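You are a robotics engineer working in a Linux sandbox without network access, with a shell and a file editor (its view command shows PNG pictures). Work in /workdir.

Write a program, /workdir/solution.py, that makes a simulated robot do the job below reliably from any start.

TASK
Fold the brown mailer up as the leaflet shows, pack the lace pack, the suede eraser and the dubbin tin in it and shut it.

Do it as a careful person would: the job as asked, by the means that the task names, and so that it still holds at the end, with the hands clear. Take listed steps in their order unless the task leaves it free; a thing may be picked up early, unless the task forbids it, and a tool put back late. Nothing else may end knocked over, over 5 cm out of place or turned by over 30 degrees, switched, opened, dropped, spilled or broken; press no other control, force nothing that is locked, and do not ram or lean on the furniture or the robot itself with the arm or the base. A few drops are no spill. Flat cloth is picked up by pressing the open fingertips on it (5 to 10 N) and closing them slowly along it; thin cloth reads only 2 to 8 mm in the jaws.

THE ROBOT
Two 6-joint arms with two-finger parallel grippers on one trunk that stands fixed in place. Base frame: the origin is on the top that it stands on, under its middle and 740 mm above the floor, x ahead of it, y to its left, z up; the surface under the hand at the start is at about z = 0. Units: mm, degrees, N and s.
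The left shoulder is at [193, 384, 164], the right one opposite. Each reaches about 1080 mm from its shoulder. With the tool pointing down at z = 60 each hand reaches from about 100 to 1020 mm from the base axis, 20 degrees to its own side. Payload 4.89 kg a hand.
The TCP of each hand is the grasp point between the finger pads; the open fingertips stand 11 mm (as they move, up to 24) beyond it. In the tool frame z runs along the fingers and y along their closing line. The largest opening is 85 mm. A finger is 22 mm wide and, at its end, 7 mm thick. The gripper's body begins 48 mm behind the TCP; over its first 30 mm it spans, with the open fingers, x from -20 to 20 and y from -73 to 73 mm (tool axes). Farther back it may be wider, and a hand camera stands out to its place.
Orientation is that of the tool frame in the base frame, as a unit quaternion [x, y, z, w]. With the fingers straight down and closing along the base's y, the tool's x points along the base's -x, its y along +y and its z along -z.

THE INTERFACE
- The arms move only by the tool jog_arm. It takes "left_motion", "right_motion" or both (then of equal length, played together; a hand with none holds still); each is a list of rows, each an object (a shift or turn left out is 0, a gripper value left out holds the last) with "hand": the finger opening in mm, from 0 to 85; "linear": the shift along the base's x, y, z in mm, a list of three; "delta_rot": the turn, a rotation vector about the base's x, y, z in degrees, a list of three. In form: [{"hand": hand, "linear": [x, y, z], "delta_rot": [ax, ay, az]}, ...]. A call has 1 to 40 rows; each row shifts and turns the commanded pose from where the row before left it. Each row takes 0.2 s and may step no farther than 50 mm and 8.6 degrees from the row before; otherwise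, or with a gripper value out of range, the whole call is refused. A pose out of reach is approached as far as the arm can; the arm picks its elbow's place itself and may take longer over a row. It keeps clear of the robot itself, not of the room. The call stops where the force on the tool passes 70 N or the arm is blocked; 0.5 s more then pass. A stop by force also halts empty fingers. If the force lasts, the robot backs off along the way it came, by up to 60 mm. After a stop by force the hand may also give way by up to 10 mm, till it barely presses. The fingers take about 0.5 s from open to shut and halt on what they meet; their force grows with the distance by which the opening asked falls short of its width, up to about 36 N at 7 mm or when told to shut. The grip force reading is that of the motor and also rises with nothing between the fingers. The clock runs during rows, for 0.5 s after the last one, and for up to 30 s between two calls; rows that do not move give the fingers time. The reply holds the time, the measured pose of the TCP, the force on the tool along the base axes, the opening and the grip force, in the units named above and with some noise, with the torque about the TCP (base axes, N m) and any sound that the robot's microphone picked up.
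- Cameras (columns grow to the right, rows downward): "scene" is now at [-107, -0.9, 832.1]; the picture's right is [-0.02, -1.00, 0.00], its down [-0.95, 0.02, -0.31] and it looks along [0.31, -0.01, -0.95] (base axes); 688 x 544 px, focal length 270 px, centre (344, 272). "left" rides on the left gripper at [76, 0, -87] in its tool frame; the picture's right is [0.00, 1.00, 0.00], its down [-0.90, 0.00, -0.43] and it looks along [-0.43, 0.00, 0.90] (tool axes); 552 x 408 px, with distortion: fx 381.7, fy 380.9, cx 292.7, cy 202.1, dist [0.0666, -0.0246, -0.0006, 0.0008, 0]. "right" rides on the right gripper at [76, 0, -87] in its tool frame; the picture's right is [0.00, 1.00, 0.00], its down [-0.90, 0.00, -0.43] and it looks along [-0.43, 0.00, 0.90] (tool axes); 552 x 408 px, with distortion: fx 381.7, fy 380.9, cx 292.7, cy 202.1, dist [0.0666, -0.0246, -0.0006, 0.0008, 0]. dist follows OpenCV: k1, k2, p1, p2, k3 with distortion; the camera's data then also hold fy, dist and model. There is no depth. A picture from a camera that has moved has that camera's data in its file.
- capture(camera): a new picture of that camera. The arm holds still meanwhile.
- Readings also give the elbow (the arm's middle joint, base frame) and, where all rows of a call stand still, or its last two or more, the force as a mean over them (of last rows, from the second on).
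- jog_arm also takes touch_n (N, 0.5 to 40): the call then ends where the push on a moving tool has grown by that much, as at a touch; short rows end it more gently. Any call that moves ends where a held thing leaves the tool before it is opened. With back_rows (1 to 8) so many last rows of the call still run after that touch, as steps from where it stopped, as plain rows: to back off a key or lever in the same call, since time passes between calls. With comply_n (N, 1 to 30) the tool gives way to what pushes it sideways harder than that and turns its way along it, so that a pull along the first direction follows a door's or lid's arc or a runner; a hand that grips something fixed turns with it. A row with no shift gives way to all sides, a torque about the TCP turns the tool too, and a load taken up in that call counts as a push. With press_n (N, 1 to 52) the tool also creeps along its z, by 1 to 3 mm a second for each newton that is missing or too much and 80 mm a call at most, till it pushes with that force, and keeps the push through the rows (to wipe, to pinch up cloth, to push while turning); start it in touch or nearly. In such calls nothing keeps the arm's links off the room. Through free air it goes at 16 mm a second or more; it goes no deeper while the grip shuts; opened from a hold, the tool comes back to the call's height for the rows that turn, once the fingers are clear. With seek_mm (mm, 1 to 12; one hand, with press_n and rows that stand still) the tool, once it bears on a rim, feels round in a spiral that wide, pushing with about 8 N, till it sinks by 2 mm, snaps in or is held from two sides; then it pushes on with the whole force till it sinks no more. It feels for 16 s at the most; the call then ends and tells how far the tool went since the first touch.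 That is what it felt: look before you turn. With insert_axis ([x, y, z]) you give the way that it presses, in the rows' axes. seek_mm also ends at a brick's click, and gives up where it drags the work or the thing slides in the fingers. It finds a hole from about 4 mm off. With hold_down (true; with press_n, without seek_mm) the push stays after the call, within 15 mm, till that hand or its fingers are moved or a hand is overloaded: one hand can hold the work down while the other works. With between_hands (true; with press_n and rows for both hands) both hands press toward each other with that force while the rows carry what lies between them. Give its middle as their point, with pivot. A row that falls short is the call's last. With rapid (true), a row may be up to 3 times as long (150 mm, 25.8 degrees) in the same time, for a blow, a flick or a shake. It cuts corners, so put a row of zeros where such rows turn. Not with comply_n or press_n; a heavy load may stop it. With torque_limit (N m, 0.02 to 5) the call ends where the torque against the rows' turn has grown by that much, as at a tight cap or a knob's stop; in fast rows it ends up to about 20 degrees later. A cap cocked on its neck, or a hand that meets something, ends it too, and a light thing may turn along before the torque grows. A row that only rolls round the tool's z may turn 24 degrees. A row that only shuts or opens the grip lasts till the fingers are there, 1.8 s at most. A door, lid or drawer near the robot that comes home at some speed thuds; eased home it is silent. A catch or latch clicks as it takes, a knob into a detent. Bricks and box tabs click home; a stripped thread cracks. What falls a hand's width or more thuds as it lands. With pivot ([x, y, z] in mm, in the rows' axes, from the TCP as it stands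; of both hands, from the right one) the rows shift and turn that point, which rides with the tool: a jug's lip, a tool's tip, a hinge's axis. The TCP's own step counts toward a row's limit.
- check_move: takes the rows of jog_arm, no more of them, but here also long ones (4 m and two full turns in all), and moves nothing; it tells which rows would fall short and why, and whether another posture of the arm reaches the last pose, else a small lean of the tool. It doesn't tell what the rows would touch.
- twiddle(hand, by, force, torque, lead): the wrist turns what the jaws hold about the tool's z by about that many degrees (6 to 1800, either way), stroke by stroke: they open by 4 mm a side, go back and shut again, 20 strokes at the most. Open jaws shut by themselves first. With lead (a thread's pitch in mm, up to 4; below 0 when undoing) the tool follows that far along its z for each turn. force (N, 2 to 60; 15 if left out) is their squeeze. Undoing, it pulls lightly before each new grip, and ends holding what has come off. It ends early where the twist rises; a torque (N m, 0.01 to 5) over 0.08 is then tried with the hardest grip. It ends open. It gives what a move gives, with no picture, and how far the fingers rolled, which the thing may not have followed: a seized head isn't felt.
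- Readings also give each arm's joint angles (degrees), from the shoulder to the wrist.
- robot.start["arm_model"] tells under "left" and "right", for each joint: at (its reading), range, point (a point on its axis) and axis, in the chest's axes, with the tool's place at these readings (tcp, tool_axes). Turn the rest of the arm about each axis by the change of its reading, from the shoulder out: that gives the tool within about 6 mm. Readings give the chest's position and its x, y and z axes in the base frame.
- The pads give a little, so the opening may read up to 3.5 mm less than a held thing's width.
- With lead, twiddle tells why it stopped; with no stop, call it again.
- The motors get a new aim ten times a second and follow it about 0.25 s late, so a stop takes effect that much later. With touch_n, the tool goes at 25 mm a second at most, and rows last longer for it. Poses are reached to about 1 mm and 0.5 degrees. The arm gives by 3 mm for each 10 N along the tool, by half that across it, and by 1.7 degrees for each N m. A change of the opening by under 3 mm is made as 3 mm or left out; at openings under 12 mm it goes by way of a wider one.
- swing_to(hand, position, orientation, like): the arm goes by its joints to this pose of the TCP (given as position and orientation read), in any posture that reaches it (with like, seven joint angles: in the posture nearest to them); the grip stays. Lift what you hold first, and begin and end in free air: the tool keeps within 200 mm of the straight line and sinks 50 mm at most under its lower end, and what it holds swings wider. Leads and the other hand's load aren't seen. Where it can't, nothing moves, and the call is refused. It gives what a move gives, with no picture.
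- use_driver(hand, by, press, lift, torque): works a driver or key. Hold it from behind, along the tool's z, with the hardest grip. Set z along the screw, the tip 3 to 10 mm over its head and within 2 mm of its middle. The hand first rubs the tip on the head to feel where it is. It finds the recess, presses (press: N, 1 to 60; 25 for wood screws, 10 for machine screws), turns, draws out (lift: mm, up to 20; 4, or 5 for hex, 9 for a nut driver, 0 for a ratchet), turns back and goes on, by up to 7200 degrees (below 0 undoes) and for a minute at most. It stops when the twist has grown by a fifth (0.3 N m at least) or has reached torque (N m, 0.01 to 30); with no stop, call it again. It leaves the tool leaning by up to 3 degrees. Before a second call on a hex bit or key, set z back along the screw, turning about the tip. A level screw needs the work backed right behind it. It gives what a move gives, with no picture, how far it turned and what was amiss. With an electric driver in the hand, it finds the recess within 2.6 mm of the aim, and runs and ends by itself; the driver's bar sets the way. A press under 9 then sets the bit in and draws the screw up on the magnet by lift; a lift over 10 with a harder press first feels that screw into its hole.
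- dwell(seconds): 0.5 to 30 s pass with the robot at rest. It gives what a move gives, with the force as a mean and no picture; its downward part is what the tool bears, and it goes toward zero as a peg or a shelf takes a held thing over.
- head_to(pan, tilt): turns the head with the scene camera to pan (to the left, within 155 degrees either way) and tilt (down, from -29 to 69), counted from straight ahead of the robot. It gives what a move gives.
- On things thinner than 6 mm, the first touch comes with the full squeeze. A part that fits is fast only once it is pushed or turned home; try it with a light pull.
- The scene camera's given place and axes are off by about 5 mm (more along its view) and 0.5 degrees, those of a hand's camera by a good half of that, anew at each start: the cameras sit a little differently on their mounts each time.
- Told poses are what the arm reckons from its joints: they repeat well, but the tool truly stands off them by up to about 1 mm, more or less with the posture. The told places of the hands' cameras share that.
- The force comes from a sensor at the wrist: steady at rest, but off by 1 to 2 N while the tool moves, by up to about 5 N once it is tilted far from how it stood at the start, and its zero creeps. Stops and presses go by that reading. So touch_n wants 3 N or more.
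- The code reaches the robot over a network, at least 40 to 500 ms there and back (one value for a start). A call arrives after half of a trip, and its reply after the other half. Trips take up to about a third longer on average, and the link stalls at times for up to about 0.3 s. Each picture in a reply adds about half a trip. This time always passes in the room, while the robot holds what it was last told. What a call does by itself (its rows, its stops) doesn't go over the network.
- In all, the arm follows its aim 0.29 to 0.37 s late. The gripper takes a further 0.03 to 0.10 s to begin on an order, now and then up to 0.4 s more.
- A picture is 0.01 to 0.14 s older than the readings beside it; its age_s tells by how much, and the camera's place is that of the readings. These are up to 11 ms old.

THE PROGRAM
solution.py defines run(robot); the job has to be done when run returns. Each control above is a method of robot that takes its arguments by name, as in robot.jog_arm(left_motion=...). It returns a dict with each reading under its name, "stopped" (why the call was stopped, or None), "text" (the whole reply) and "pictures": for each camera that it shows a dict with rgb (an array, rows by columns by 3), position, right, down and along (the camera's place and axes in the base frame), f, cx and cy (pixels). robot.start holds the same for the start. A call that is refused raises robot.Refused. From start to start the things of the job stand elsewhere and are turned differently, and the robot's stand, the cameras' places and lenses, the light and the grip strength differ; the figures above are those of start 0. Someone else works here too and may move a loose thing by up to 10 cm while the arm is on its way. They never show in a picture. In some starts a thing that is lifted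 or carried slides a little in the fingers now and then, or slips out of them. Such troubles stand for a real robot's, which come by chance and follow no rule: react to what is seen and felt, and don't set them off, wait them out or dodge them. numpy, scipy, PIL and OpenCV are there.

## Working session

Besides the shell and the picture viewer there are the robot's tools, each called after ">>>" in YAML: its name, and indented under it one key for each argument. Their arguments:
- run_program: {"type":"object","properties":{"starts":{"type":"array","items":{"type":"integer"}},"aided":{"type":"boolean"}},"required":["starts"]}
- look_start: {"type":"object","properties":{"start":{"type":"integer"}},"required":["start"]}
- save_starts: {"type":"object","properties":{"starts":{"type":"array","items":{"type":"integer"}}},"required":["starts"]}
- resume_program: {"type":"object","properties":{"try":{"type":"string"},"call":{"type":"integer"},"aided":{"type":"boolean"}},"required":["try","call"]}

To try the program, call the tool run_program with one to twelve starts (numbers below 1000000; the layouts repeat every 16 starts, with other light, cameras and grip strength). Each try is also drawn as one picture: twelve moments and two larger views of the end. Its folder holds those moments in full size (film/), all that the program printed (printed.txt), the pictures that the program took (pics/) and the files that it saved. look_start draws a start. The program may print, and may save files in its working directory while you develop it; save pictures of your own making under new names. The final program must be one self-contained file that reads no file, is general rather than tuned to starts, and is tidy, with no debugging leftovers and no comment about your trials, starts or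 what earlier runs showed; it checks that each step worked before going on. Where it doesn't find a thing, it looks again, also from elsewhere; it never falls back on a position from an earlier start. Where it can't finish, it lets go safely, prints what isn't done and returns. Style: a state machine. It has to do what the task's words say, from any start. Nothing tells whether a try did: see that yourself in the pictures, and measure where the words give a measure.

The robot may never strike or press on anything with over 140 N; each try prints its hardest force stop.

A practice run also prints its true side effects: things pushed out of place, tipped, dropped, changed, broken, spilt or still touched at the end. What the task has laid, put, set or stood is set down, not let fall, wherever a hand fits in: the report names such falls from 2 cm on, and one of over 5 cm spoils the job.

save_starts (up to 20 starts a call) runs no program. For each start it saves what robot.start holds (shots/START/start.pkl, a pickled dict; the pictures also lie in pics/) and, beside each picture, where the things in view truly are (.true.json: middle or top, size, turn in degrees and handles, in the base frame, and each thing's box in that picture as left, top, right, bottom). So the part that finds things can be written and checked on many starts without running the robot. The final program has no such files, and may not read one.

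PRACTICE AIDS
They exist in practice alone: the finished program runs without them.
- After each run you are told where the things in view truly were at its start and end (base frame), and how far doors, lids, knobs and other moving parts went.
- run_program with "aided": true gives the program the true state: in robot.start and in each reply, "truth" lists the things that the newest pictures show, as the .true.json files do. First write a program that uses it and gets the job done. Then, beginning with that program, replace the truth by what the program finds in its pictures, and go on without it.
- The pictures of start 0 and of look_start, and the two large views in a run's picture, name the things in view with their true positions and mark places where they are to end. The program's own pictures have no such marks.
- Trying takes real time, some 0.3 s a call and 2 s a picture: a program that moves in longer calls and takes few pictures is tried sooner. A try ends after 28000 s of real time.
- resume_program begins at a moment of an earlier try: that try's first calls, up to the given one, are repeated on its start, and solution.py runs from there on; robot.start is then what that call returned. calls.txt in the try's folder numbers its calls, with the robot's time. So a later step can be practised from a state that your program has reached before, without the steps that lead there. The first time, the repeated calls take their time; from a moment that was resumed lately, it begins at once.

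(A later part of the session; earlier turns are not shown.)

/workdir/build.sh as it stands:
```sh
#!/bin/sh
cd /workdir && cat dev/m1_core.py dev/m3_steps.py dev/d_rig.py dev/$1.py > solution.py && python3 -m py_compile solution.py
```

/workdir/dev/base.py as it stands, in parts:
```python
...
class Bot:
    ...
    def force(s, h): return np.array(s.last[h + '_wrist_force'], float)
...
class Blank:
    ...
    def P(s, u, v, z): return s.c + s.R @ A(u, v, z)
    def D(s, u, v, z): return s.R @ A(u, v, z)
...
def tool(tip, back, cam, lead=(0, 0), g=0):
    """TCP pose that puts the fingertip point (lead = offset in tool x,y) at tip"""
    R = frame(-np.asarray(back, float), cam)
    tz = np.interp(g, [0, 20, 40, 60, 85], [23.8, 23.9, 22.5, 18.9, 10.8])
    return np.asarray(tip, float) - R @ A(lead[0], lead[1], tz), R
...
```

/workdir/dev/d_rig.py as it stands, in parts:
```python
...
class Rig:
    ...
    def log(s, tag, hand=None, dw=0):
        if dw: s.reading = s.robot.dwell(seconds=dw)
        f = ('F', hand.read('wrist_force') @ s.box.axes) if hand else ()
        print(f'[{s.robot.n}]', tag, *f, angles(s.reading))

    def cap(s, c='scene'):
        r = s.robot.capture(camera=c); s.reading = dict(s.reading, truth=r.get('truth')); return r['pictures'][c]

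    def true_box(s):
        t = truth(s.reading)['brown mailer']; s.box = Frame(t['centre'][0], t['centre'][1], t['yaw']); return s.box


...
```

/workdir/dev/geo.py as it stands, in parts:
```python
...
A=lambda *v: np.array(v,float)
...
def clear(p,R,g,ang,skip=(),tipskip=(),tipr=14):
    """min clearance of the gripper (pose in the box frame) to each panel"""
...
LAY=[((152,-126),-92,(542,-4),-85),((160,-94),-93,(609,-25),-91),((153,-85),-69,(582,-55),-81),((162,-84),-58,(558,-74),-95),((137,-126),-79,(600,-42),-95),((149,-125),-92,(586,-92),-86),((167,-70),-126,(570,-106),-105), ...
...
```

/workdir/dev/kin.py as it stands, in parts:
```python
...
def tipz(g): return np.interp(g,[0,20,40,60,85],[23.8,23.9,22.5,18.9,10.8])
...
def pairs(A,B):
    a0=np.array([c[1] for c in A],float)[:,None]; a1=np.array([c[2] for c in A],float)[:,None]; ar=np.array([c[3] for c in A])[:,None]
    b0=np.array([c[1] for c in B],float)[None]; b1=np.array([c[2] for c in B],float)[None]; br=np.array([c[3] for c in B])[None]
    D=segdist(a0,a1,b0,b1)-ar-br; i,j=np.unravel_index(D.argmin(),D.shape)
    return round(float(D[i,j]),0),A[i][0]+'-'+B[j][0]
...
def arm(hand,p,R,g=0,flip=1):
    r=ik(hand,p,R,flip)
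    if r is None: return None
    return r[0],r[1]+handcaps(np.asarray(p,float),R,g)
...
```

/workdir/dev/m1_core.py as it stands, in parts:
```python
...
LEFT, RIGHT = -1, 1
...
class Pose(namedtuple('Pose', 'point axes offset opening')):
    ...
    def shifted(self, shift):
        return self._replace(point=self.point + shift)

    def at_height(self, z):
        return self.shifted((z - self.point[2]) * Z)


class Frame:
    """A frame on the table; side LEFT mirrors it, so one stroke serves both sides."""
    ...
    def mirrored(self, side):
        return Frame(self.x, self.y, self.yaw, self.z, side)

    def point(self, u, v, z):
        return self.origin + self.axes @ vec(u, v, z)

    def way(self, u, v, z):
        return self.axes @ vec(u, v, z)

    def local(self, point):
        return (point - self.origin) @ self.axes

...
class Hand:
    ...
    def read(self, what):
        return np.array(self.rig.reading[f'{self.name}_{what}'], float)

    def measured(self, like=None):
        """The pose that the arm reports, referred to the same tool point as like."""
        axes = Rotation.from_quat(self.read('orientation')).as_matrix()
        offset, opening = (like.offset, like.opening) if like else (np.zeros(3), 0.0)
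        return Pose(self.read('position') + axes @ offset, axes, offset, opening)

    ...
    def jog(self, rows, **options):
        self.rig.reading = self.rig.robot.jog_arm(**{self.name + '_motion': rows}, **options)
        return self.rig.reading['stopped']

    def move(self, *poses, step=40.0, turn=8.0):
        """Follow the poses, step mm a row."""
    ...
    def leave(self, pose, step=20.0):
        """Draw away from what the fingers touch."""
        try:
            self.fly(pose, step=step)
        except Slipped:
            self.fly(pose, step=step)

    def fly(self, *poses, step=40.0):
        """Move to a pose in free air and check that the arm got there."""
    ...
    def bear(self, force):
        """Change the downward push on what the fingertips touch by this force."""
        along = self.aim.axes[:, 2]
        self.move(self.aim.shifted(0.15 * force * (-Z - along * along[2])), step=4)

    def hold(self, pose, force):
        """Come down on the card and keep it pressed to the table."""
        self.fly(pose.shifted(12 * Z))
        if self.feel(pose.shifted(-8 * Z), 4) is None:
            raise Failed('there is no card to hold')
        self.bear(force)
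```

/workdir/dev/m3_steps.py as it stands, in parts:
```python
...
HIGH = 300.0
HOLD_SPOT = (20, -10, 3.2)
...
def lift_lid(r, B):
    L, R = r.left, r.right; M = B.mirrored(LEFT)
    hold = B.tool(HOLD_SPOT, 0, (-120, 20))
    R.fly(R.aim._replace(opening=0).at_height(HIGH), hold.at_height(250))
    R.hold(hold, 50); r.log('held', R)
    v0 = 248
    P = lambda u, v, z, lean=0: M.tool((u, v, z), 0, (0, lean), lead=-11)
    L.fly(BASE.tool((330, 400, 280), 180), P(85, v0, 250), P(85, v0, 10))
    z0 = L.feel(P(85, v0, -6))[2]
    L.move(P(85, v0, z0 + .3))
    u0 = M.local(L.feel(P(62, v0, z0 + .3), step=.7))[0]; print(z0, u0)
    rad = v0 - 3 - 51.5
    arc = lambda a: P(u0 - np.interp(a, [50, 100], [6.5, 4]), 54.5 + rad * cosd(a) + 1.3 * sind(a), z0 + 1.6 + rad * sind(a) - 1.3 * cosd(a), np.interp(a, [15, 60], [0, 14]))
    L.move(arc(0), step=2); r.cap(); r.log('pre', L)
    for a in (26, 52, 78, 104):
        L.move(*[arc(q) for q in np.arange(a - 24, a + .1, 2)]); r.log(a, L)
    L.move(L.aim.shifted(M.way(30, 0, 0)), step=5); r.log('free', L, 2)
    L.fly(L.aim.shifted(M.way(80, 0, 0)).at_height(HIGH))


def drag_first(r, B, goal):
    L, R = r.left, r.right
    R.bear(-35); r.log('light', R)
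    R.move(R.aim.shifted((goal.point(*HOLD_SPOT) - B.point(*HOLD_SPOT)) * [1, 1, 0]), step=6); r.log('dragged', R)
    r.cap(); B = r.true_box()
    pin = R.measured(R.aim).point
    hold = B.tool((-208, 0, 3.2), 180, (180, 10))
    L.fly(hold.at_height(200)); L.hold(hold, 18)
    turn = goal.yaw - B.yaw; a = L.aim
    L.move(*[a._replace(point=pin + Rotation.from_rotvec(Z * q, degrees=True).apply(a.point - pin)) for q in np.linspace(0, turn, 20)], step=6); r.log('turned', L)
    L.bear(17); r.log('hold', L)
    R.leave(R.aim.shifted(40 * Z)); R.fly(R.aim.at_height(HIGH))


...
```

```bash
cd /workdir/dev && cat > t2.py <<'E'
from base import *
import geo,kin,itertools
def lean(az,t):
    a,t=np.radians([az,t]); return A(np.cos(a)*np.sin(t),np.sin(a)*np.sin(t),np.cos(t))
LC={}
def lifter(k):
    if k not in LC:
        c,yaw,_,_=geo.LAY[k]; B=Blank(c,yaw); a=np.radians(102); e=np.radians(14)
        LC[k]=kin.arm('left',*tool(B.P(-70,52+200*np.cos(a),200*np.sin(a)),B.D(-np.sin(e),0,np.cos(e)),-B.U,lead=(-11,0)))[1][4:]
    return LC[k]
res=[]; g=70
for hu,hv,az,tilt in itertools.product((-35,-15,5,25,40),(-32,-20,-8,6),(-130,-110,-90,-70,-50,-30,70,90,110),(-20,-12,0,6,12,18)):
    if tilt*np.sin(np.radians(az))>0: continue
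    p,R=tool(A(hu,hv,3.2),lean(az,tilt),lean(az,90),g=g)
    f=[p+R@A(0,s*(g/2+4),kin.tipz(g)) for s in (1,-1)]
    if max(abs(x[0]) for x in f)>78 or max(abs(x[1]) for x in f)>46: continue
    hc=geo.clear(p,R,g,dict(B=96,lid=11),skip=('floor','LO','RO','F','LFE','RFE'))[0][0]
    if hc<3: continue
    m=[]
    for k in range(16):
        c,yaw,_,_=geo.LAY[k]; B=Blank(c,yaw)
        q,caps=kin.arm('right',B.P(*p),B.R@R,g)
        m.append(min((158-q[2])*6,kin.pairs(caps[2:9]+caps[10:],kin.POST)[0],kin.pairs(caps[4:],lifter(k))[0]-10,170-abs(q[5])))
    res.append(((hu,hv,az,tilt,hc),np.array(m).round()))
for r in sorted(res,key=lambda r:-r[1].min())[:4]: print(*r)
best=sorted(((np.maximum(a[1],b[1]).min(),i,j) for i,a in enumerate(res) for j,b in enumerate(res[:i])),reverse=True)
for s,i,j in best[:4]: print(s,*res[i],*res[j],sep='\n  ')
E
time python3 t2.py | sed 's/np.float64//g'
```

```text
(40, -8, -130, 18, 5.4) [26. 23. 26. 26. 19. 26. 26. 24. 16. 18. 26. 24. 16. 26. 26. 14.]
(25, -8, -130, 18, 5.4) [12. 12. 12. 12. 12. 12. 12. 11.  8. 12. 12. 12. 12. 12. 12. 12.]
(-35, -8, -70, 18, 11.0) [24. 35. 10. 19.  6. 25.  6. 14. 26. 19. 18. 12. 18. 14. 15.  8.]
(40, -20, -130, 12, 9.1) [23. 23. 36. 28.  9. 24. 23. 23. 10. 16. 14. 13. 12. 18. 22.  5.]
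19.0
  (25, -32, -70, 6, 8.5)
  [ -4.  25.  15.  14. -15.  -3.  -2.  -6.  40.  27. -15. -13. -30.  -2.
  30.  45.]
  (5, -8, -110, 18, 11.0)
  [23.  7. 23. 23. 23. 23. 23. 19.  1.  2. 23. 23. 23. 23. 16. -0.]
19.0
  (25, -32, -90, 6, 11.2)
  [  5.  34.  22.  19.  -7.   5. -21.   4.  46.  37.  -6.  -4.  -7.   5.
  22.  21.]
  (5, -8, -110, 18, 11.0)
  [23.  7. 23. 23. 23. 23. 23. 19.  1.  2. 23. 23. 23. 23. 16. -0.]
19.0
  (5, -8, -70, 18, 11.0)
  [-13.  19.  -2.  -9. -30. -12.  -2.  -9.  42.  28. -17. -25. -12. -21.
  29.  33.]
  (5, -8, -110, 18, 11.0)
  [23.  7. 23. 23. 23. 23. 23. 19.  1.  2. 23. 23. 23. 23. 16. -0.]
19.0
  (5, -8, -110, 18, 11.0)
  [23.  7. 23. 23. 23. 23. 23. 19.  1.  2. 23. 23. 23. 23. 16. -0.]
  (5, -20, -70, 18, 22.5)
  [-12.  19.  -7. -17. -32. -11. -13.  -6.  31.  31. -13. -26. -19. -25.
  20.  26.]
real	0m8.255s
user	0m7.723s
sys	0m0.647s
```

```bash
cd /workdir && python3 - <<'E'
s=open('dev/m1_core.py').read()
s=s.replace('''        along = self.aim.axes[:, 2]
        self.move(self.aim.shifted(0.15 * force * (-Z - along * along[2])), step=4)
''','''        self.move(self.aim.shifted(-0.3 * force * Z), step=4)
''')
s+='''
    def preload(self, way, force):
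        """Advance till the fingertip presses on what it touches with this force."""
        idle = self.read('wrist_force') @ way
        for _ in range(7):
            lack = force + self.read('wrist_force') @ way - idle
            if lack < 0.7:
                return
            self.move(self.aim.shifted(way * np.clip(0.4 * lack, 1, 2.5)), step=1)
'''
open('dev/m1_core.py','w').write(s)
s=open('dev/m3_steps.py').read()
s=s.replace('''    hold = B.tool(HOLD_SPOT, 0, (-120, 20))
    R.fly(R.aim._replace(opening=0).at_height(HIGH), hold.at_height(250))
''','''    hold = B.tool((40, -8, 7), -130, (-130, 18), opening=70)
    R.fly(R.aim._replace(opening=70).at_height(HIGH), hold.at_height(250))
''')
s=s.replace('''    rad = v0 - 3 - 51.5
    arc = lambda a: P(u0 - np.interp(a, [50, 100], [6.5, 4]),''','''    L.preload(M.way(-1, 0, 0), 7); u1 = M.local(L.aim.point)[0]; print(u1)
    rad = v0 - 3 - 51.5
    arc = lambda a: P(np.interp(a, [50, 100], [u1, u1 + 1.5]),''')
s=s.replace('''    R.bear(-35); r.log('light', R)
''','''    R.leave(R.aim.shifted(40 * Z)); r.cap(); B = r.true_box()
    R.hold(B.tool(HOLD_SPOT, 0, (-120, 20)), 15); r.log('light', R)
''')
open('dev/m3_steps.py','w').write(s)
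E
./build.sh e3
```

```text
(no output)
```

>>> run_program:
  starts: [0]
  aided: true

```text
start 0: the program crashed; ended at 29 s after 8 calls; force stops 0; side effects: kit box is still touched; kit box flap is still touched; picture: runs/020_start0/film.png
truly, at the start (base frame, mm): brown mailer middle [152.0, -126.0, 2.0], turned -92.0 degrees; lace pack middle [188.0, 274.0, 12.0], turned -89.0 degrees; brown mailer inside top [156.0, -126.0, 3.0], turned -92.0 degrees; suede eraser middle [132.0, 271.0, 12.0], turned -84.0 degrees; dubbin tin middle [64.0, 267.0, 13.0], turned -87.0 degrees; mailer leaflet middle [542.0, -4.0, 133.0], turned -85.0 degrees; brown mailer left lid wing middle [332.0, -29.0, 2.0], turned to 0.0 degrees (shut 90.0, open 0.0); brown mailer left back ear middle [244.0, -22.0, 2.0], turned to 0.0 degrees (shut 90.0, open 0.0); orange t-shirt middle [351.0, 300.0, 30.0], its own corners (two of the hem, then the upper outer ends) [[274.0, 321.0, 2.0], [340.0, 271.0, 4.0], [339.0, 214.0, 1.0], [296.0, 389.0, 1.0]], the middle of its top edge [450.0, 275.0, 9.0], 18% lying open; brown mailer tuck flap middle [412.0, -137.0, 2.0], turned to -0.0 degrees (shut 90.0, open 0.0); brown mailer lid middle [329.0, -133.0, 2.0], turned to -0.0 degrees (shut 90.0, open 0.0); brown mailer left inner wall middle [161.0, 81.0, 2.0], turned to 0.0 degrees (shut 90.0, open 0.0); brown mailer left wall top middle [159.0, 41.0, 2.0], turned to 0.0 degrees (shut 90.0, open 0.0); brown mailer left outer wall middle [158.0, 0.0, 2.0], turned to -0.0 degrees (shut 90.0, open 0.0); brown mailer back wall middle [241.0, -129.0, 2.0], turned to -0.0 degrees (shut 90.0, open 0.0); door middle [664.0, 950.0, 259.0], turned to 0.0 degrees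 (shut 0.0, open 100.0)
truly, at the end (base frame, mm): brown mailer middle [151.0, -128.0, 2.0], turned -94.0 degrees; lace pack middle [188.0, 274.0, 12.0], turned -89.0 degrees; brown mailer inside top [155.0, -128.0, 3.0], turned -94.0 degrees; suede eraser middle [132.0, 271.0, 12.0], turned -84.0 degrees; dubbin tin middle [64.0, 267.0, 13.0], turned -87.0 degrees; brown mailer left lid wing middle [333.0, -36.0, 2.0], turned to 0.0 degrees (shut 90.0, open 0.0); brown mailer tuck flap middle [410.0, -146.0, 2.0], turned to 0.0 degrees (shut 90.0, open 0.0); brown mailer front wall middle [62.0, -121.0, 2.0], turned to 0.0 degrees (shut 90.0, open 0.0); brown mailer right outer wall middle [142.0, -253.0, 2.0], turned to 0.0 degrees (shut 90.0, open 0.0); brown mailer back wall middle [240.0, -134.0, 2.0], turned to 0.0 degrees (shut 90.0, open 0.0); brown mailer right front ear middle [56.0, -229.0, 2.0], turned to 0.1 degrees (shut 90.0, open 0.0); brown mailer lid middle [327.0, -140.0, 2.0], turned to -0.0 degrees (shut 90.0, open 0.0); brown mailer right back ear middle [230.0, -242.0, 2.0], turned to 0.0 degrees (shut 90.0, open 0.0); brown mailer right wall top middle [139.0, -294.0, 2.0], turned to -0.0 degrees (shut 90.0, open 0.0); mailer leaflet middle [542.0, -4.0, 133.0], turned -85.0 degrees; brown mailer left outer wall middle [160.0, -2.0, 2.0], turned to 0.0 degrees (shut 90.0, open 0.0)
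truly, parts that move: brown mailer left lid wing turns from 90 (shut) to 0 (open) degrees: 0 at the start, 0 to 0 on the way, 0 at the end; brown mailer left back ear turns from 90 (shut) to 0 (open) degrees: 0 at the start, 0 to 0 on the way, 0 at the end; brown mailer tuck flap turns from 90 (shut) to 0 (open) degrees: -0 at the start, -0 to -0 on the way, 0 at the end; brown mailer lid turns from 90 (shut) to 0 (open) degrees: -0 at the start, -0 to -0 on the way, -0 at the end; brown mailer left inner wall turns from 90 (shut) to 0 (open) degrees: 0 at the start, 0 to 0 on the way, 0 at the end; brown mailer left wall top turns from 90 (shut) to 0 (open) degrees: 0 at the start, 0 to 0 on the way, 0 at the end; brown mailer left outer wall turns from 90 (shut) to 0 (open) degrees: -0 at the start, -0 to -0 on the way, 0 at the end; brown mailer back wall turns from 90 (shut) to 0 (open) degrees: -0 at the start, -0 to -0 on the way, 0 at the end
[4] held F [ 6.7  2.3 44.8] M[152.0, -126.0, 2.0] y-92.0 t0 | 
Traceback (most recent call last):
  File "solution.py", line 296, in run
    lift_lid(r, B)
    ~~~~~~~~^^^^^^
  File "solution.py", line 216, in lift_lid
    u0 = M.local(L.feel(P(62, v0, z0 + .3), step=.7))[0]; print(z0, u0)
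         ~~~~~~~^^^^^^^^^^^^^^^^^^^^^^^^^^^^^^^^^^^^^
  File "solution.py", line 81, in local
    return (point - self.origin) @ self.axes
            ~~~~~~^~~~~~~~~~~~~
TypeError: unsupported operand type(s) for -: 'NoneType' and 'float'
```

```bash
cd /workdir && cat > dev/e2.py <<'E'
def run(robot):
    r = Rig(robot); L, R = r.left, r.right
    B = r.box = Frame(153, -126, -92.2); M = B.mirrored(LEFT)
    r.log('R', R, .5); print(R.read('opening'), R.read('torque'))
    L.aim = L.measured(M.tool((0, 0, 0), 0, lead=-11)); print(M.local(L.aim.point))
    for k in range(10):
        L.move(L.aim.shifted(M.way(-2.5, 0, 0)), step=1); r.log(k, L); print('   ', M.local(L.measured(L.aim).point), R.read('wrist_force') @ B.axes, R.read('torque') * 10)
E
./build.sh e2
```

```text
(no output)
```

>>> resume_program:
  try: "020_start0"
  call: 7
  aided: true

```text
start 0: the program ran to its end; ended at 36 s after 11 calls; force stops 0; side effects: kit box is still touched; kit box flap is still touched; picture: runs/021_start0/film.png
truly, at the start (base frame, mm): brown mailer middle [152.0, -126.0, 2.0], turned -92.0 degrees; lace pack middle [188.0, 274.0, 12.0], turned -89.0 degrees; brown mailer inside top [156.0, -126.0, 3.0], turned -92.0 degrees; suede eraser middle [132.0, 271.0, 12.0], turned -84.0 degrees; dubbin tin middle [64.0, 267.0, 13.0], turned -87.0 degrees; mailer leaflet middle [542.0, -4.0, 133.0], turned -85.0 degrees; brown mailer left lid wing middle [332.0, -29.0, 2.0], turned to 0.0 degrees (shut 90.0, open 0.0); brown mailer left back ear middle [244.0, -22.0, 2.0], turned to 0.0 degrees (shut 90.0, open 0.0); orange t-shirt middle [351.0, 300.0, 30.0], its own corners (two of the hem, then the upper outer ends) [[274.0, 321.0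, 2.0], [340.0, 271.0, 4.0], [339.0, 214.0, 1.0], [296.0, 389.0, 1.0]], the middle of its top edge [450.0, 275.0, 9.0], 18% lying open; brown mailer tuck flap middle [412.0, -137.0, 2.0], turned to -0.0 degrees (shut 90.0, open 0.0); brown mailer lid middle [329.0, -133.0, 2.0], turned to -0.0 degrees (shut 90.0, open 0.0); brown mailer left inner wall middle [161.0, 81.0, 2.0], turned to 0.0 degrees (shut 90.0, open 0.0); brown mailer left wall top middle [159.0, 41.0, 2.0], turned to 0.0 degrees (shut 90.0, open 0.0); brown mailer left outer wall middle [158.0, 0.0, 2.0], turned to -0.0 degrees (shut 90.0, open 0.0); brown mailer back wall middle [241.0, -129.0, 2.0], turned to -0.0 degrees (shut 90.0, open 0.0); door middle [664.0, 950.0, 259.0], turned to 0.0 degrees (shut 0.0, open 100.0)
truly, at the end (base frame, mm): brown mailer middle [151.0, -128.0, 2.0], turned -94.0 degrees; lace pack middle [188.0, 274.0, 12.0], turned -89.0 degrees; brown mailer inside top [155.0, -128.0, 3.0], turned -94.0 degrees; suede eraser middle [132.0, 271.0, 12.0], turned -84.0 degrees; dubbin tin middle [64.0, 267.0, 13.0], turned -87.0 degrees; brown mailer left lid wing middle [333.0, -37.0, 2.0], turned to 0.0 degrees (shut 90.0, open 0.0); brown mailer tuck flap middle [410.0, -147.0, 2.0], turned to 0.0 degrees (shut 90.0, open 0.0); brown mailer front wall middle [62.0, -121.0, 2.0], turned to 0.0 degrees (shut 90.0, open 0.0); brown mailer right outer wall middle [141.0, -253.0, 2.0], turned to 0.0 degrees (shut 90.0, open 0.0); brown mailer back wall middle [240.0, -134.0, 2.0], turned to 0.0 degrees (shut 90.0, open 0.0); brown mailer right front ear middle [55.0, -229.0, 2.0], turned to 0.1 degrees (shut 90.0, open 0.0); brown mailer lid middle [327.0, -141.0, 2.0],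 turned to -0.0 degrees (shut 90.0, open 0.0); brown mailer right back ear middle [230.0, -242.0, 2.0], turned to 0.0 degrees (shut 90.0, open 0.0); brown mailer right wall top middle [138.0, -294.0, 2.0], turned to -0.0 degrees (shut 90.0, open 0.0); mailer leaflet middle [542.0, -4.0, 133.0], turned -85.0 degrees; brown mailer left outer wall middle [160.0, -2.0, 2.0], turned to 0.0 degrees (shut 90.0, open 0.0)
truly, parts that move: brown mailer left lid wing turns from 90 (shut) to 0 (open) degrees: 0 at the start, 0 to 0 on the way, 0 at the end; brown mailer left back ear turns from 90 (shut) to 0 (open) degrees: 0 at the start, 0 to 0 on the way, 0 at the end; brown mailer tuck flap turns from 90 (shut) to 0 (open) degrees: -0 at the start, -0 to -0 on the way, 0 at the end; brown mailer lid turns from 90 (shut) to 0 (open) degrees: -0 at the start, -0 to -0 on the way, -0 at the end; brown mailer left inner wall turns from 90 (shut) to 0 (open) degrees: 0 at the start, 0 to 0 on the way, 0 at the end; brown mailer left wall top turns from 90 (shut) to 0 (open) degrees: 0 at the start, 0 to 0 on the way, 0 at the end; brown mailer left outer wall turns from 90 (shut) to 0 (open) degrees: -0 at the start, -0 to -0 on the way, 0 at the end; brown mailer back wall turns from 90 (shut) to 0 (open) degrees: -0 at the start, -0 to -0 on the way, 0 at the end
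[1] R F [-0.8  1.6  5.9] M[151.0, -127.0, 2.0] y-92.0 t0 | 
70.7 [ 0.2  0.  -0.1]
[ 85.4 247.3  -0.1]
[2] 0 F [-0.2 -0.2  0.3] M[151.0, -127.0, 2.0] y-92.0 t0 | 
    [ 83.3 247.4  -0.3] [-0.5  1.5  5.9] [ 2.2  0.2 -0.5]
[3] 1 F [-0.2 -0.6  0.3] M[151.0, -127.0, 2.0] y-92.0 t0 | 
    [ 79.9 247.3  -0.1] [-1.1  1.7  6.1] [ 1.6  0.5 -0.7]
[4] 2 F [ 0.4 -0.5  0.2] M[151.0, -127.0, 2.0] y-92.0 t0 | 
    [ 78.3 247.2  -0. ] [-1.   1.4  6. ] [ 1.6  0.  -0.6]
[5] 3 F [-0.1 -0.4  0. ] M[151.0, -127.0, 2.0] y-92.0 t0 | 
    [ 75.9 247.7  -0.2] [-0.3  1.8  6.1] [ 2.5  0.5 -0.5]
[6] 4 F [-0.2 -0.3  0.3] M[151.0, -127.0, 2.0] y-92.0 t0 | 
    [ 73.5 247.4  -0.1] [-0.8  1.6  6. ] [ 1.8  0.3 -0.5]
[7] 5 F [ 0.  -0.1  0.3] M[151.0, -127.0, 2.0] y-92.0 t0 | 
    [ 71.1 247.8  -0.1] [-0.4  1.3  6.1] [ 2.2  0.2 -0.3]
[8] 6 F [-1.1  0.3  0.5] M[151.0, -127.0, 2.0] y-93.0 t0 | 
    [ 69.1 247.9  -0.3] [-0.2  1.1  6.2] [ 1.7  0.2 -0.6]
[9] 7 F [-1.3 -0.1  0.6] M[151.0, -127.0, 2.0] y-93.0 t0 | 
    [ 66.5 248.1  -0. ] [-0.5  0.7  6.1] [ 0.8 -0.2 -0.7]
[10] 8 F [-1.3  0.5  0.3] M[151.0, -128.0, 2.0] y-94.0 t0 | 
    [ 63.8 248.4   0.3] [-0.1  0.9  6.4] [ 0.9  0.4 -1. ]
[11] 9 F [-1.6  0.2  0.1] M[151.0, -128.0, 2.0] y-94.0 t0 | 
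    [ 61.8 248.7   0.2] [0.7 0.7 8.2] [ 0.3  0.6 -1.3]
```

```bash
cd /workdir && python3 - <<'E'
s=open('dev/m1_core.py').read()
s=s.replace('''        """Change the downward push on what the fingertips touch by this force."""
        self.move(self.aim.shifted(-0.3 * force * Z), step=4)
''','''        """Press down on what the fingertips touch, and keep the push."""
        self.jog([{}] * 6, press_n=force, hold_down=True, insert_axis=[0, 0, -1])
        self.aim = self.measured(self.aim)
''')
open('dev/m1_core.py','w').write(s)
s=open('dev/m3_steps.py').read()
s=s.replace("L.bear(17)","L.bear(30)")
open('dev/m3_steps.py','w').write(s)
E
./build.sh e3
```

```text
(no output)
```

>>> run_program:
  starts: [0]
  aided: true

```text
start 0: the program crashed; ended at 62 s after 26 calls; force stops 1, the hardest at 70 N; side effects: kit box is still touched; picture: runs/022_start0/film.png
truly, at the start (base frame, mm): brown mailer middle [152.0, -126.0, 2.0], turned -92.0 degrees; lace pack middle [188.0, 274.0, 12.0], turned -89.0 degrees; brown mailer inside top [156.0, -126.0, 3.0], turned -92.0 degrees; suede eraser middle [132.0, 271.0, 12.0], turned -84.0 degrees; dubbin tin middle [64.0, 267.0, 13.0], turned -87.0 degrees; mailer leaflet middle [542.0, -4.0, 133.0], turned -85.0 degrees; brown mailer left lid wing middle [332.0, -29.0, 2.0], turned to 0.0 degrees (shut 90.0, open 0.0); brown mailer left back ear middle [244.0, -22.0, 2.0], turned to 0.0 degrees (shut 90.0, open 0.0); orange t-shirt middle [351.0, 300.0, 30.0], its own corners (two of the hem, then the upper outer ends) [[274.0, 321.0, 2.0], [340.0, 271.0, 4.0], [339.0, 214.0, 1.0], [296.0, 389.0, 1.0]], the middle of its top edge [450.0, 275.0, 9.0], 18% lying open; brown mailer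 tuck flap middle [412.0, -137.0, 2.0], turned to -0.0 degrees (shut 90.0, open 0.0); brown mailer lid middle [329.0, -133.0, 2.0], turned to -0.0 degrees (shut 90.0, open 0.0); brown mailer left inner wall middle [161.0, 81.0, 2.0], turned to 0.0 degrees (shut 90.0, open 0.0); brown mailer left wall top middle [159.0, 41.0, 2.0], turned to 0.0 degrees (shut 90.0, open 0.0); brown mailer left outer wall middle [158.0, 0.0, 2.0], turned to -0.0 degrees (shut 90.0, open 0.0); brown mailer back wall middle [241.0, -129.0, 2.0], turned to -0.0 degrees (shut 90.0, open 0.0); door middle [664.0, 950.0, 259.0], turned to 0.0 degrees (shut 0.0, open 100.0)
truly, at the end (base frame, mm): brown mailer middle [167.0, -121.0, 2.0], turned -93.0 degrees; lace pack middle [188.0, 274.0, 12.0], turned -89.0 degrees; brown mailer inside top [171.0, -122.0, 3.0], turned -93.0 degrees; suede eraser middle [132.0, 271.0, 12.0], turned -84.0 degrees; dubbin tin middle [64.0, 267.0, 13.0], turned -87.0 degrees; brown mailer front wall middle [79.0, -118.0, 2.0], turned to 0.1 degrees (shut 90.0, open 0.0); brown mailer back wall middle [250.0, -125.0, 23.0], turned to 34.1 degrees (shut 90.0, open 0.0); brown mailer right outer wall middle [162.0, -247.0, 2.0], turned to 0.0 degrees (shut 90.0, open 0.0); brown mailer right front ear middle [75.0, -225.0, 2.0], turned to 0.1 degrees (shut 90.0, open 0.0); brown mailer right back ear middle [244.0, -233.0, 22.0], turned to 0.0 degrees (shut 90.0, open 0.0); brown mailer left front ear middle [84.0, -10.0, 2.0], turned to 0.0 degrees (shut 90.0, open 0.0); brown mailer left outer wall middle [173.0, 4.0, 2.0], turned to 0.0 degrees (shut 90.0, open 0.0); brown mailer left back ear middle [253.0, -17.0, 22.0], turned to -0.0 degrees (shut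 90.0, open 0.0); brown mailer lid middle [322.0, -128.0, 71.0], turned to -0.3 degrees (shut 90.0, open 0.0); brown mailer left wall top middle [174.0, 45.0, 2.0], turned to -0.0 degrees (shut 90.0, open 0.0); brown mailer right inner wall middle [158.0, -328.0, 2.0], turned to 0.0 degrees (shut 90.0, open 0.0)
truly, parts that move: brown mailer left lid wing turns from 90 (shut) to 0 (open) degrees: 0 at the start, 0 to 0 on the way, -0 at the end; brown mailer left back ear turns from 90 (shut) to 0 (open) degrees: 0 at the start, 0 to 0 on the way, -0 at the end; brown mailer tuck flap turns from 90 (shut) to 0 (open) degrees: -0 at the start, -0 to 0.8 on the way, 0.8 at the end; brown mailer lid turns from 90 (shut) to 0 (open) degrees: -0 at the start, -0.3 to 10.6 on the way, -0.3 at the end; brown mailer left inner wall turns from 90 (shut) to 0 (open) degrees: 0 at the start, 0 to 0 on the way, 0 at the end; brown mailer left wall top turns from 90 (shut) to 0 (open) degrees: 0 at the start, 0 to 0 on the way, -0 at the end; brown mailer left outer wall turns from 90 (shut) to 0 (open) degrees: -0 at the start, -0 to -0 on the way, 0 at the end; brown mailer back wall turns from 90 (shut) to 0 (open) degrees: -0 at the start, -0 to 95.4 on the way, 34.1 at the end
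[4] held F [ 8.6  4.3 50.5] M[152.0, -126.0, 2.0] y-92.0 t0 | 
-0.23100994708486766 73.5570825897336
69.29324499807365
[12] pre F [-5.4 -0.9  1.5] M[152.0, -125.0, 2.0] y-93.0 t0 | 
[13] 26 F [-5.6  0.2 -0.4] M[152.0, -125.0, 2.0] y-93.0 t0 | BW=19 L=10
[14] 52 F [-4.5  1.2  0. ] M[152.0, -125.0, 2.0] y-93.0 t0 | BW=44 L=11 TF=1
[15] 78 F [-4.3  1.7  2.1] M[152.0, -125.0, 2.0] y-93.0 t0 | BW=69 L=11 TF=1
[16] 104 F [-4.5  1.5  0.9] M[152.0, -125.0, 2.0] y-93.0 t0 | BW=95 L=9 TF=1
[18] free F [1.1 0.  0.3] M[152.0, -125.0, 2.0] y-93.0 t0 | BW=34
[25] light F [ 3.9 -0.5 14.9] M[152.0, -125.0, 2.0] y-93.0 t0 | BW=34
Traceback (most recent call last):
  File "solution.py", line 298, in run
    drag_first(r, B, Frame(205, -115, -84))
    ~~~~~~~~~~^^^^^^^^^^^^^^^^^^^^^^^^^^^^^
  File "solution.py", line 232, in drag_first
    R.move(R.aim.shifted((goal.point(*HOLD_SPOT) - B.point(*HOLD_SPOT)) * [1, 1, 0]), step=6); r.log('dragged', R)
    ~~~~~~^^^^^^^^^^^^^^^^^^^^^^^^^^^^^^^^^^^^^^^^^^^^^^^^^^^^^^^^^^^^^^^^^^^^^^^^^^^^^^^^^^^
  File "solution.py", line 148, in move
    raise (Slipped if 'left the tool' in stopped else Failed)(f'{self.name} arm {stopped}')
<run_path>.Failed: right arm stopped in row 5 (right hand): the force on the tool passed its limit at 70 N (the readings are from after the stop); the commanded pose is now the measured one
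```

```bash
cd /workdir && python3 - <<'E'
s=open('dev/m1_core.py').read()
s+='''
    def slide(self, points, force):
        """Drag what the fingertip presses on through the points."""
        rows = self.rows([self.aim._replace(point=p).at_height(self.aim.point[2]) for p in points], 2.5, 8.0)
        for first in range(0, len(rows), 40):
            stopped = self.jog(rows[first:first + 40], press_n=force, hold_down=True, insert_axis=[0, 0, -1])
            if stopped:
                break
        self.aim = self.measured(self.aim)
        return stopped
'''
open('dev/m1_core.py','w').write(s)
s=open('dev/m3_steps.py').read()
s=s.replace('''    L.move(L.aim.shifted(M.way(30, 0, 0)), step=5); r.log('free', L, 2)
''','''    L.move(*[arc(q) for q in np.arange(102, 49, -2)]); r.log('down', L)
    L.move(L.aim.shifted(M.way(30, 0, 0)), step=5); r.log('free', L, 2)
''')
a=s.index("    R.hold(B.tool(HOLD_SPOT"); b=s.index("    L.bear(30)")
s=s[:a]+'''    R.hold(B.tool(HOLD_SPOT, 0, (-120, 20)), 7); r.log('light', R)
    print(R.slide([goal.point(*HOLD_SPOT)], 7)); r.log('dragged', R)
    R.bear(4)
    r.cap(); B = r.true_box()
    pin = R.measured(R.aim).point
    hold = B.tool((-208, 0, 3.2), 180, (180, 10))
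    L.fly(hold.at_height(200)); L.hold(hold, 9)
    turn = goal.yaw - B.yaw; a = L.aim
    print(L.slide([pin + Rotation.from_rotvec(Z * q, degrees=True).apply(a.point - pin) for q in np.linspace(0, turn, 6)], 9)); r.log('turned', L); r.log('pin', R)
'''+s[b:]
open('dev/m3_steps.py','w').write(s)
E
./build.sh e3
```

```text
(no output)
```

>>> run_program:
  starts: [0]
  aided: true

```text
start 0: the program ran to its end; ended at 120 s after 52 calls; force stops 0; side effects: kit box left inner is still touched; picture: runs/023_start0/film.png
truly, at the start (base frame, mm): brown mailer middle [152.0, -126.0, 2.0], turned -92.0 degrees; lace pack middle [188.0, 274.0, 12.0], turned -89.0 degrees; brown mailer inside top [156.0, -126.0, 3.0], turned -92.0 degrees; suede eraser middle [132.0, 271.0, 12.0], turned -84.0 degrees; dubbin tin middle [64.0, 267.0, 13.0], turned -87.0 degrees; mailer leaflet middle [542.0, -4.0, 133.0], turned -85.0 degrees; brown mailer left lid wing middle [332.0, -29.0, 2.0], turned to 0.0 degrees (shut 90.0, open 0.0); brown mailer left back ear middle [244.0, -22.0, 2.0], turned to 0.0 degrees (shut 90.0, open 0.0); orange t-shirt middle [351.0, 300.0, 30.0], its own corners (two of the hem, then the upper outer ends) [[274.0, 321.0, 2.0], [340.0, 271.0, 4.0], [339.0, 214.0, 1.0], [296.0, 389.0, 1.0]], the middle of its top edge [450.0, 275.0, 9.0], 18% lying open; brown mailer tuck flap middle [412.0, -137.0, 2.0], turned to -0.0 degrees (shut 90.0, open 0.0); brown mailer lid middle [329.0, -133.0, 2.0], turned to -0.0 degrees (shut 90.0, open 0.0); brown mailer left inner wall middle [161.0, 81.0, 2.0], turned to 0.0 degrees (shut 90.0, open 0.0); brown mailer left wall top middle [159.0, 41.0, 2.0], turned to 0.0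 degrees (shut 90.0, open 0.0); brown mailer left outer wall middle [158.0, 0.0, 2.0], turned to -0.0 degrees (shut 90.0, open 0.0); brown mailer back wall middle [241.0, -129.0, 2.0], turned to -0.0 degrees (shut 90.0, open 0.0); door middle [664.0, 950.0, 259.0], turned to 0.0 degrees (shut 0.0, open 100.0)
truly, at the end (base frame, mm): brown mailer middle [180.0, -120.0, 2.0], turned -91.0 degrees; brown mailer inside top [184.0, -120.0, 3.0], turned -91.0 degrees; suede eraser middle [132.0, 271.0, 12.0], turned -84.0 degrees; dubbin tin middle [64.0, 267.0, 13.0], turned -87.0 degrees; brown mailer left inner wall middle [184.0, 86.0, 1.0], turned to 0.5 degrees (shut 90.0, open 0.0); brown mailer back wall middle [241.0, -121.0, 38.0], turned to 75.6 degrees (shut 90.0, open 0.0); brown mailer left wall top middle [183.0, 47.0, 2.0], turned to -0.4 degrees (shut 90.0, open 0.0); brown mailer lid middle [262.0, -122.0, 123.0], turned to 0.9 degrees (shut 90.0, open 0.0); brown mailer left outer wall middle [182.0, 6.0, 2.0], turned to -0.0 degrees (shut 90.0, open 0.0); brown mailer right back ear middle [242.0, -229.0, 36.0], turned to -8.6 degrees (shut 90.0, open 0.0); brown mailer right lid wing middle [260.0, -226.0, 122.0], turned to 0.0 degrees (shut 90.0, open 0.0); brown mailer left back ear middle [246.0, -14.0, 36.0], turned to -8.6 degrees (shut 90.0, open 0.0); brown mailer left lid wing middle [263.0, -17.0, 122.0], turned to -0.0 degrees (shut 90.0, open 0.0); brown mailer left front ear middle [95.0, -11.0, 2.0], turned to 0.2 degrees (shut 90.0, open 0.0); brown mailer tuck flap middle [281.0, -122.0, 204.0], turned to 1.2 degrees (shut 90.0, open 0.0); brown mailer right outer wall middle [178.0, -246.0, 2.0], turned to 0.0 degrees (shut 90.0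, open 0.0)
truly, parts that move: brown mailer left lid wing turns from 90 (shut) to 0 (open) degrees: 0 at the start, 0 to 0 on the way, -0 at the end; brown mailer left back ear turns from 90 (shut) to 0 (open) degrees: 0 at the start, -21.3 to 0 on the way, -8.6 at the end; brown mailer tuck flap turns from 90 (shut) to 0 (open) degrees: -0 at the start, -0 to 1.6 on the way, 1.2 at the end; brown mailer lid turns from 90 (shut) to 0 (open) degrees: -0 at the start, -0 to 10.4 on the way, 0.9 at the end; brown mailer left inner wall turns from 90 (shut) to 0 (open) degrees: 0 at the start, 0 to 0.5 on the way, 0.5 at the end; brown mailer left wall top turns from 90 (shut) to 0 (open) degrees: 0 at the start, -0.4 to 0 on the way, -0.4 at the end; brown mailer left outer wall turns from 90 (shut) to 0 (open) degrees: -0 at the start, -0 to -0 on the way, -0 at the end; brown mailer back wall turns from 90 (shut) to 0 (open) degrees: -0 at the start, -0 to 147.1 on the way, 75.6 at the end
[4] held F [ 7.6  4.8 49.6] M[152.0, -126.0, 2.0] y-92.0 t0 | 
-0.24674684773229671 75.01153063437546
68.01153063437546
[14] pre F [-5.8  2.5  0.4] M[152.0, -125.0, 2.0] y-93.0 t0 | 
[15] 26 F [-3.4 -0.5 -0.5] M[152.0, -125.0, 2.0] y-93.0 t0 | BW=19 L=10
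[16] 52 F [-6.9  2.4  0.3] M[152.0, -125.0, 2.0] y-93.0 t0 | BW=45 L=10
[17] 78 F [-8.   1.5  1.8] M[152.0, -125.0, 2.0] y-93.0 t0 | BW=70 L=10
[18] 104 F [-10.9   0.3   4.2] M[152.0, -125.0, 2.0] y-93.0 t0 | BW=96 L=10
[19] down F [-3.9 -1.6 -1.9] M[153.0, -125.0, 2.0] y-93.0 t0 | BW=48 L=1 TF=2
[21] free F [0.7 0.  0.1] M[152.0, -125.0, 2.0] y-93.0 t0 | BW=40 TF=1
[28] light F [ 1.1 -0.   7. ] M[152.0, -125.0, 2.0] y-93.0 t0 | BW=40
None
[29] dragged F [ 0.5 -3.2  7.3] M[188.0, -118.0, 2.0] y-94.0 t0 | BW=38
None
[36] turned F [-1.   4.1  7.9] M[187.0, -119.0, 2.0] y-89.0 t0 | BW=37
[36] pin F [ 0.1 -1.1  3.9] M[187.0, -119.0, 2.0] y-89.0 t0 | BW=37
[37] hold F [-4.3  1.3 29.4] M[187.0, -119.0, 2.0] y-89.0 t0 | BW=37
[41] P1 M[187.0, -119.0, 2.0] y-89.0 t0 | BW=37 TF=1
[42] behind F [-0.6  1.6  0.3] M[187.0, -119.0, 2.0] y-89.0 t0 | TF=1
[43] 72 F [ 0.3  1.8 -1.3] M[187.0, -119.0, 2.0] y-89.0 t0 | BW=72 L=3 TF=1
[44] (76, 190) F [-0.4  1.6 -0.4] M[187.0, -120.0, 2.0] y-89.0 t0 | BW=73 L=4 TF=1
[45] (82, 150) F [ 0.2  2.4 -0.4] M[187.0, -120.0, 2.0] y-89.0 t0 | BW=80 L=4 TF=1
[46] (90, 105) F [1.  3.1 0.2] M[186.0, -120.0, 2.0] y-89.0 t0 | BW=88 L=4 TF=1
[47] (97, 56) F [-0.2  3.5  0.8] M[186.0, -120.0, 2.0] y-89.0 t0 | BW=95 L=1 TF=1
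[49] top F [ 0.7  6.4 24. ] M[180.0, -120.0, 2.0] y-91.0 t0 | BW=147 LBE=-21 L=1 RBE=-21
[51] back F [ 0.4  0.9 -0.7] M[180.0, -120.0, 2.0] y-91.0 t0 | BW=76 LBE=-9 L=1 RBE=-9 TF=1
```

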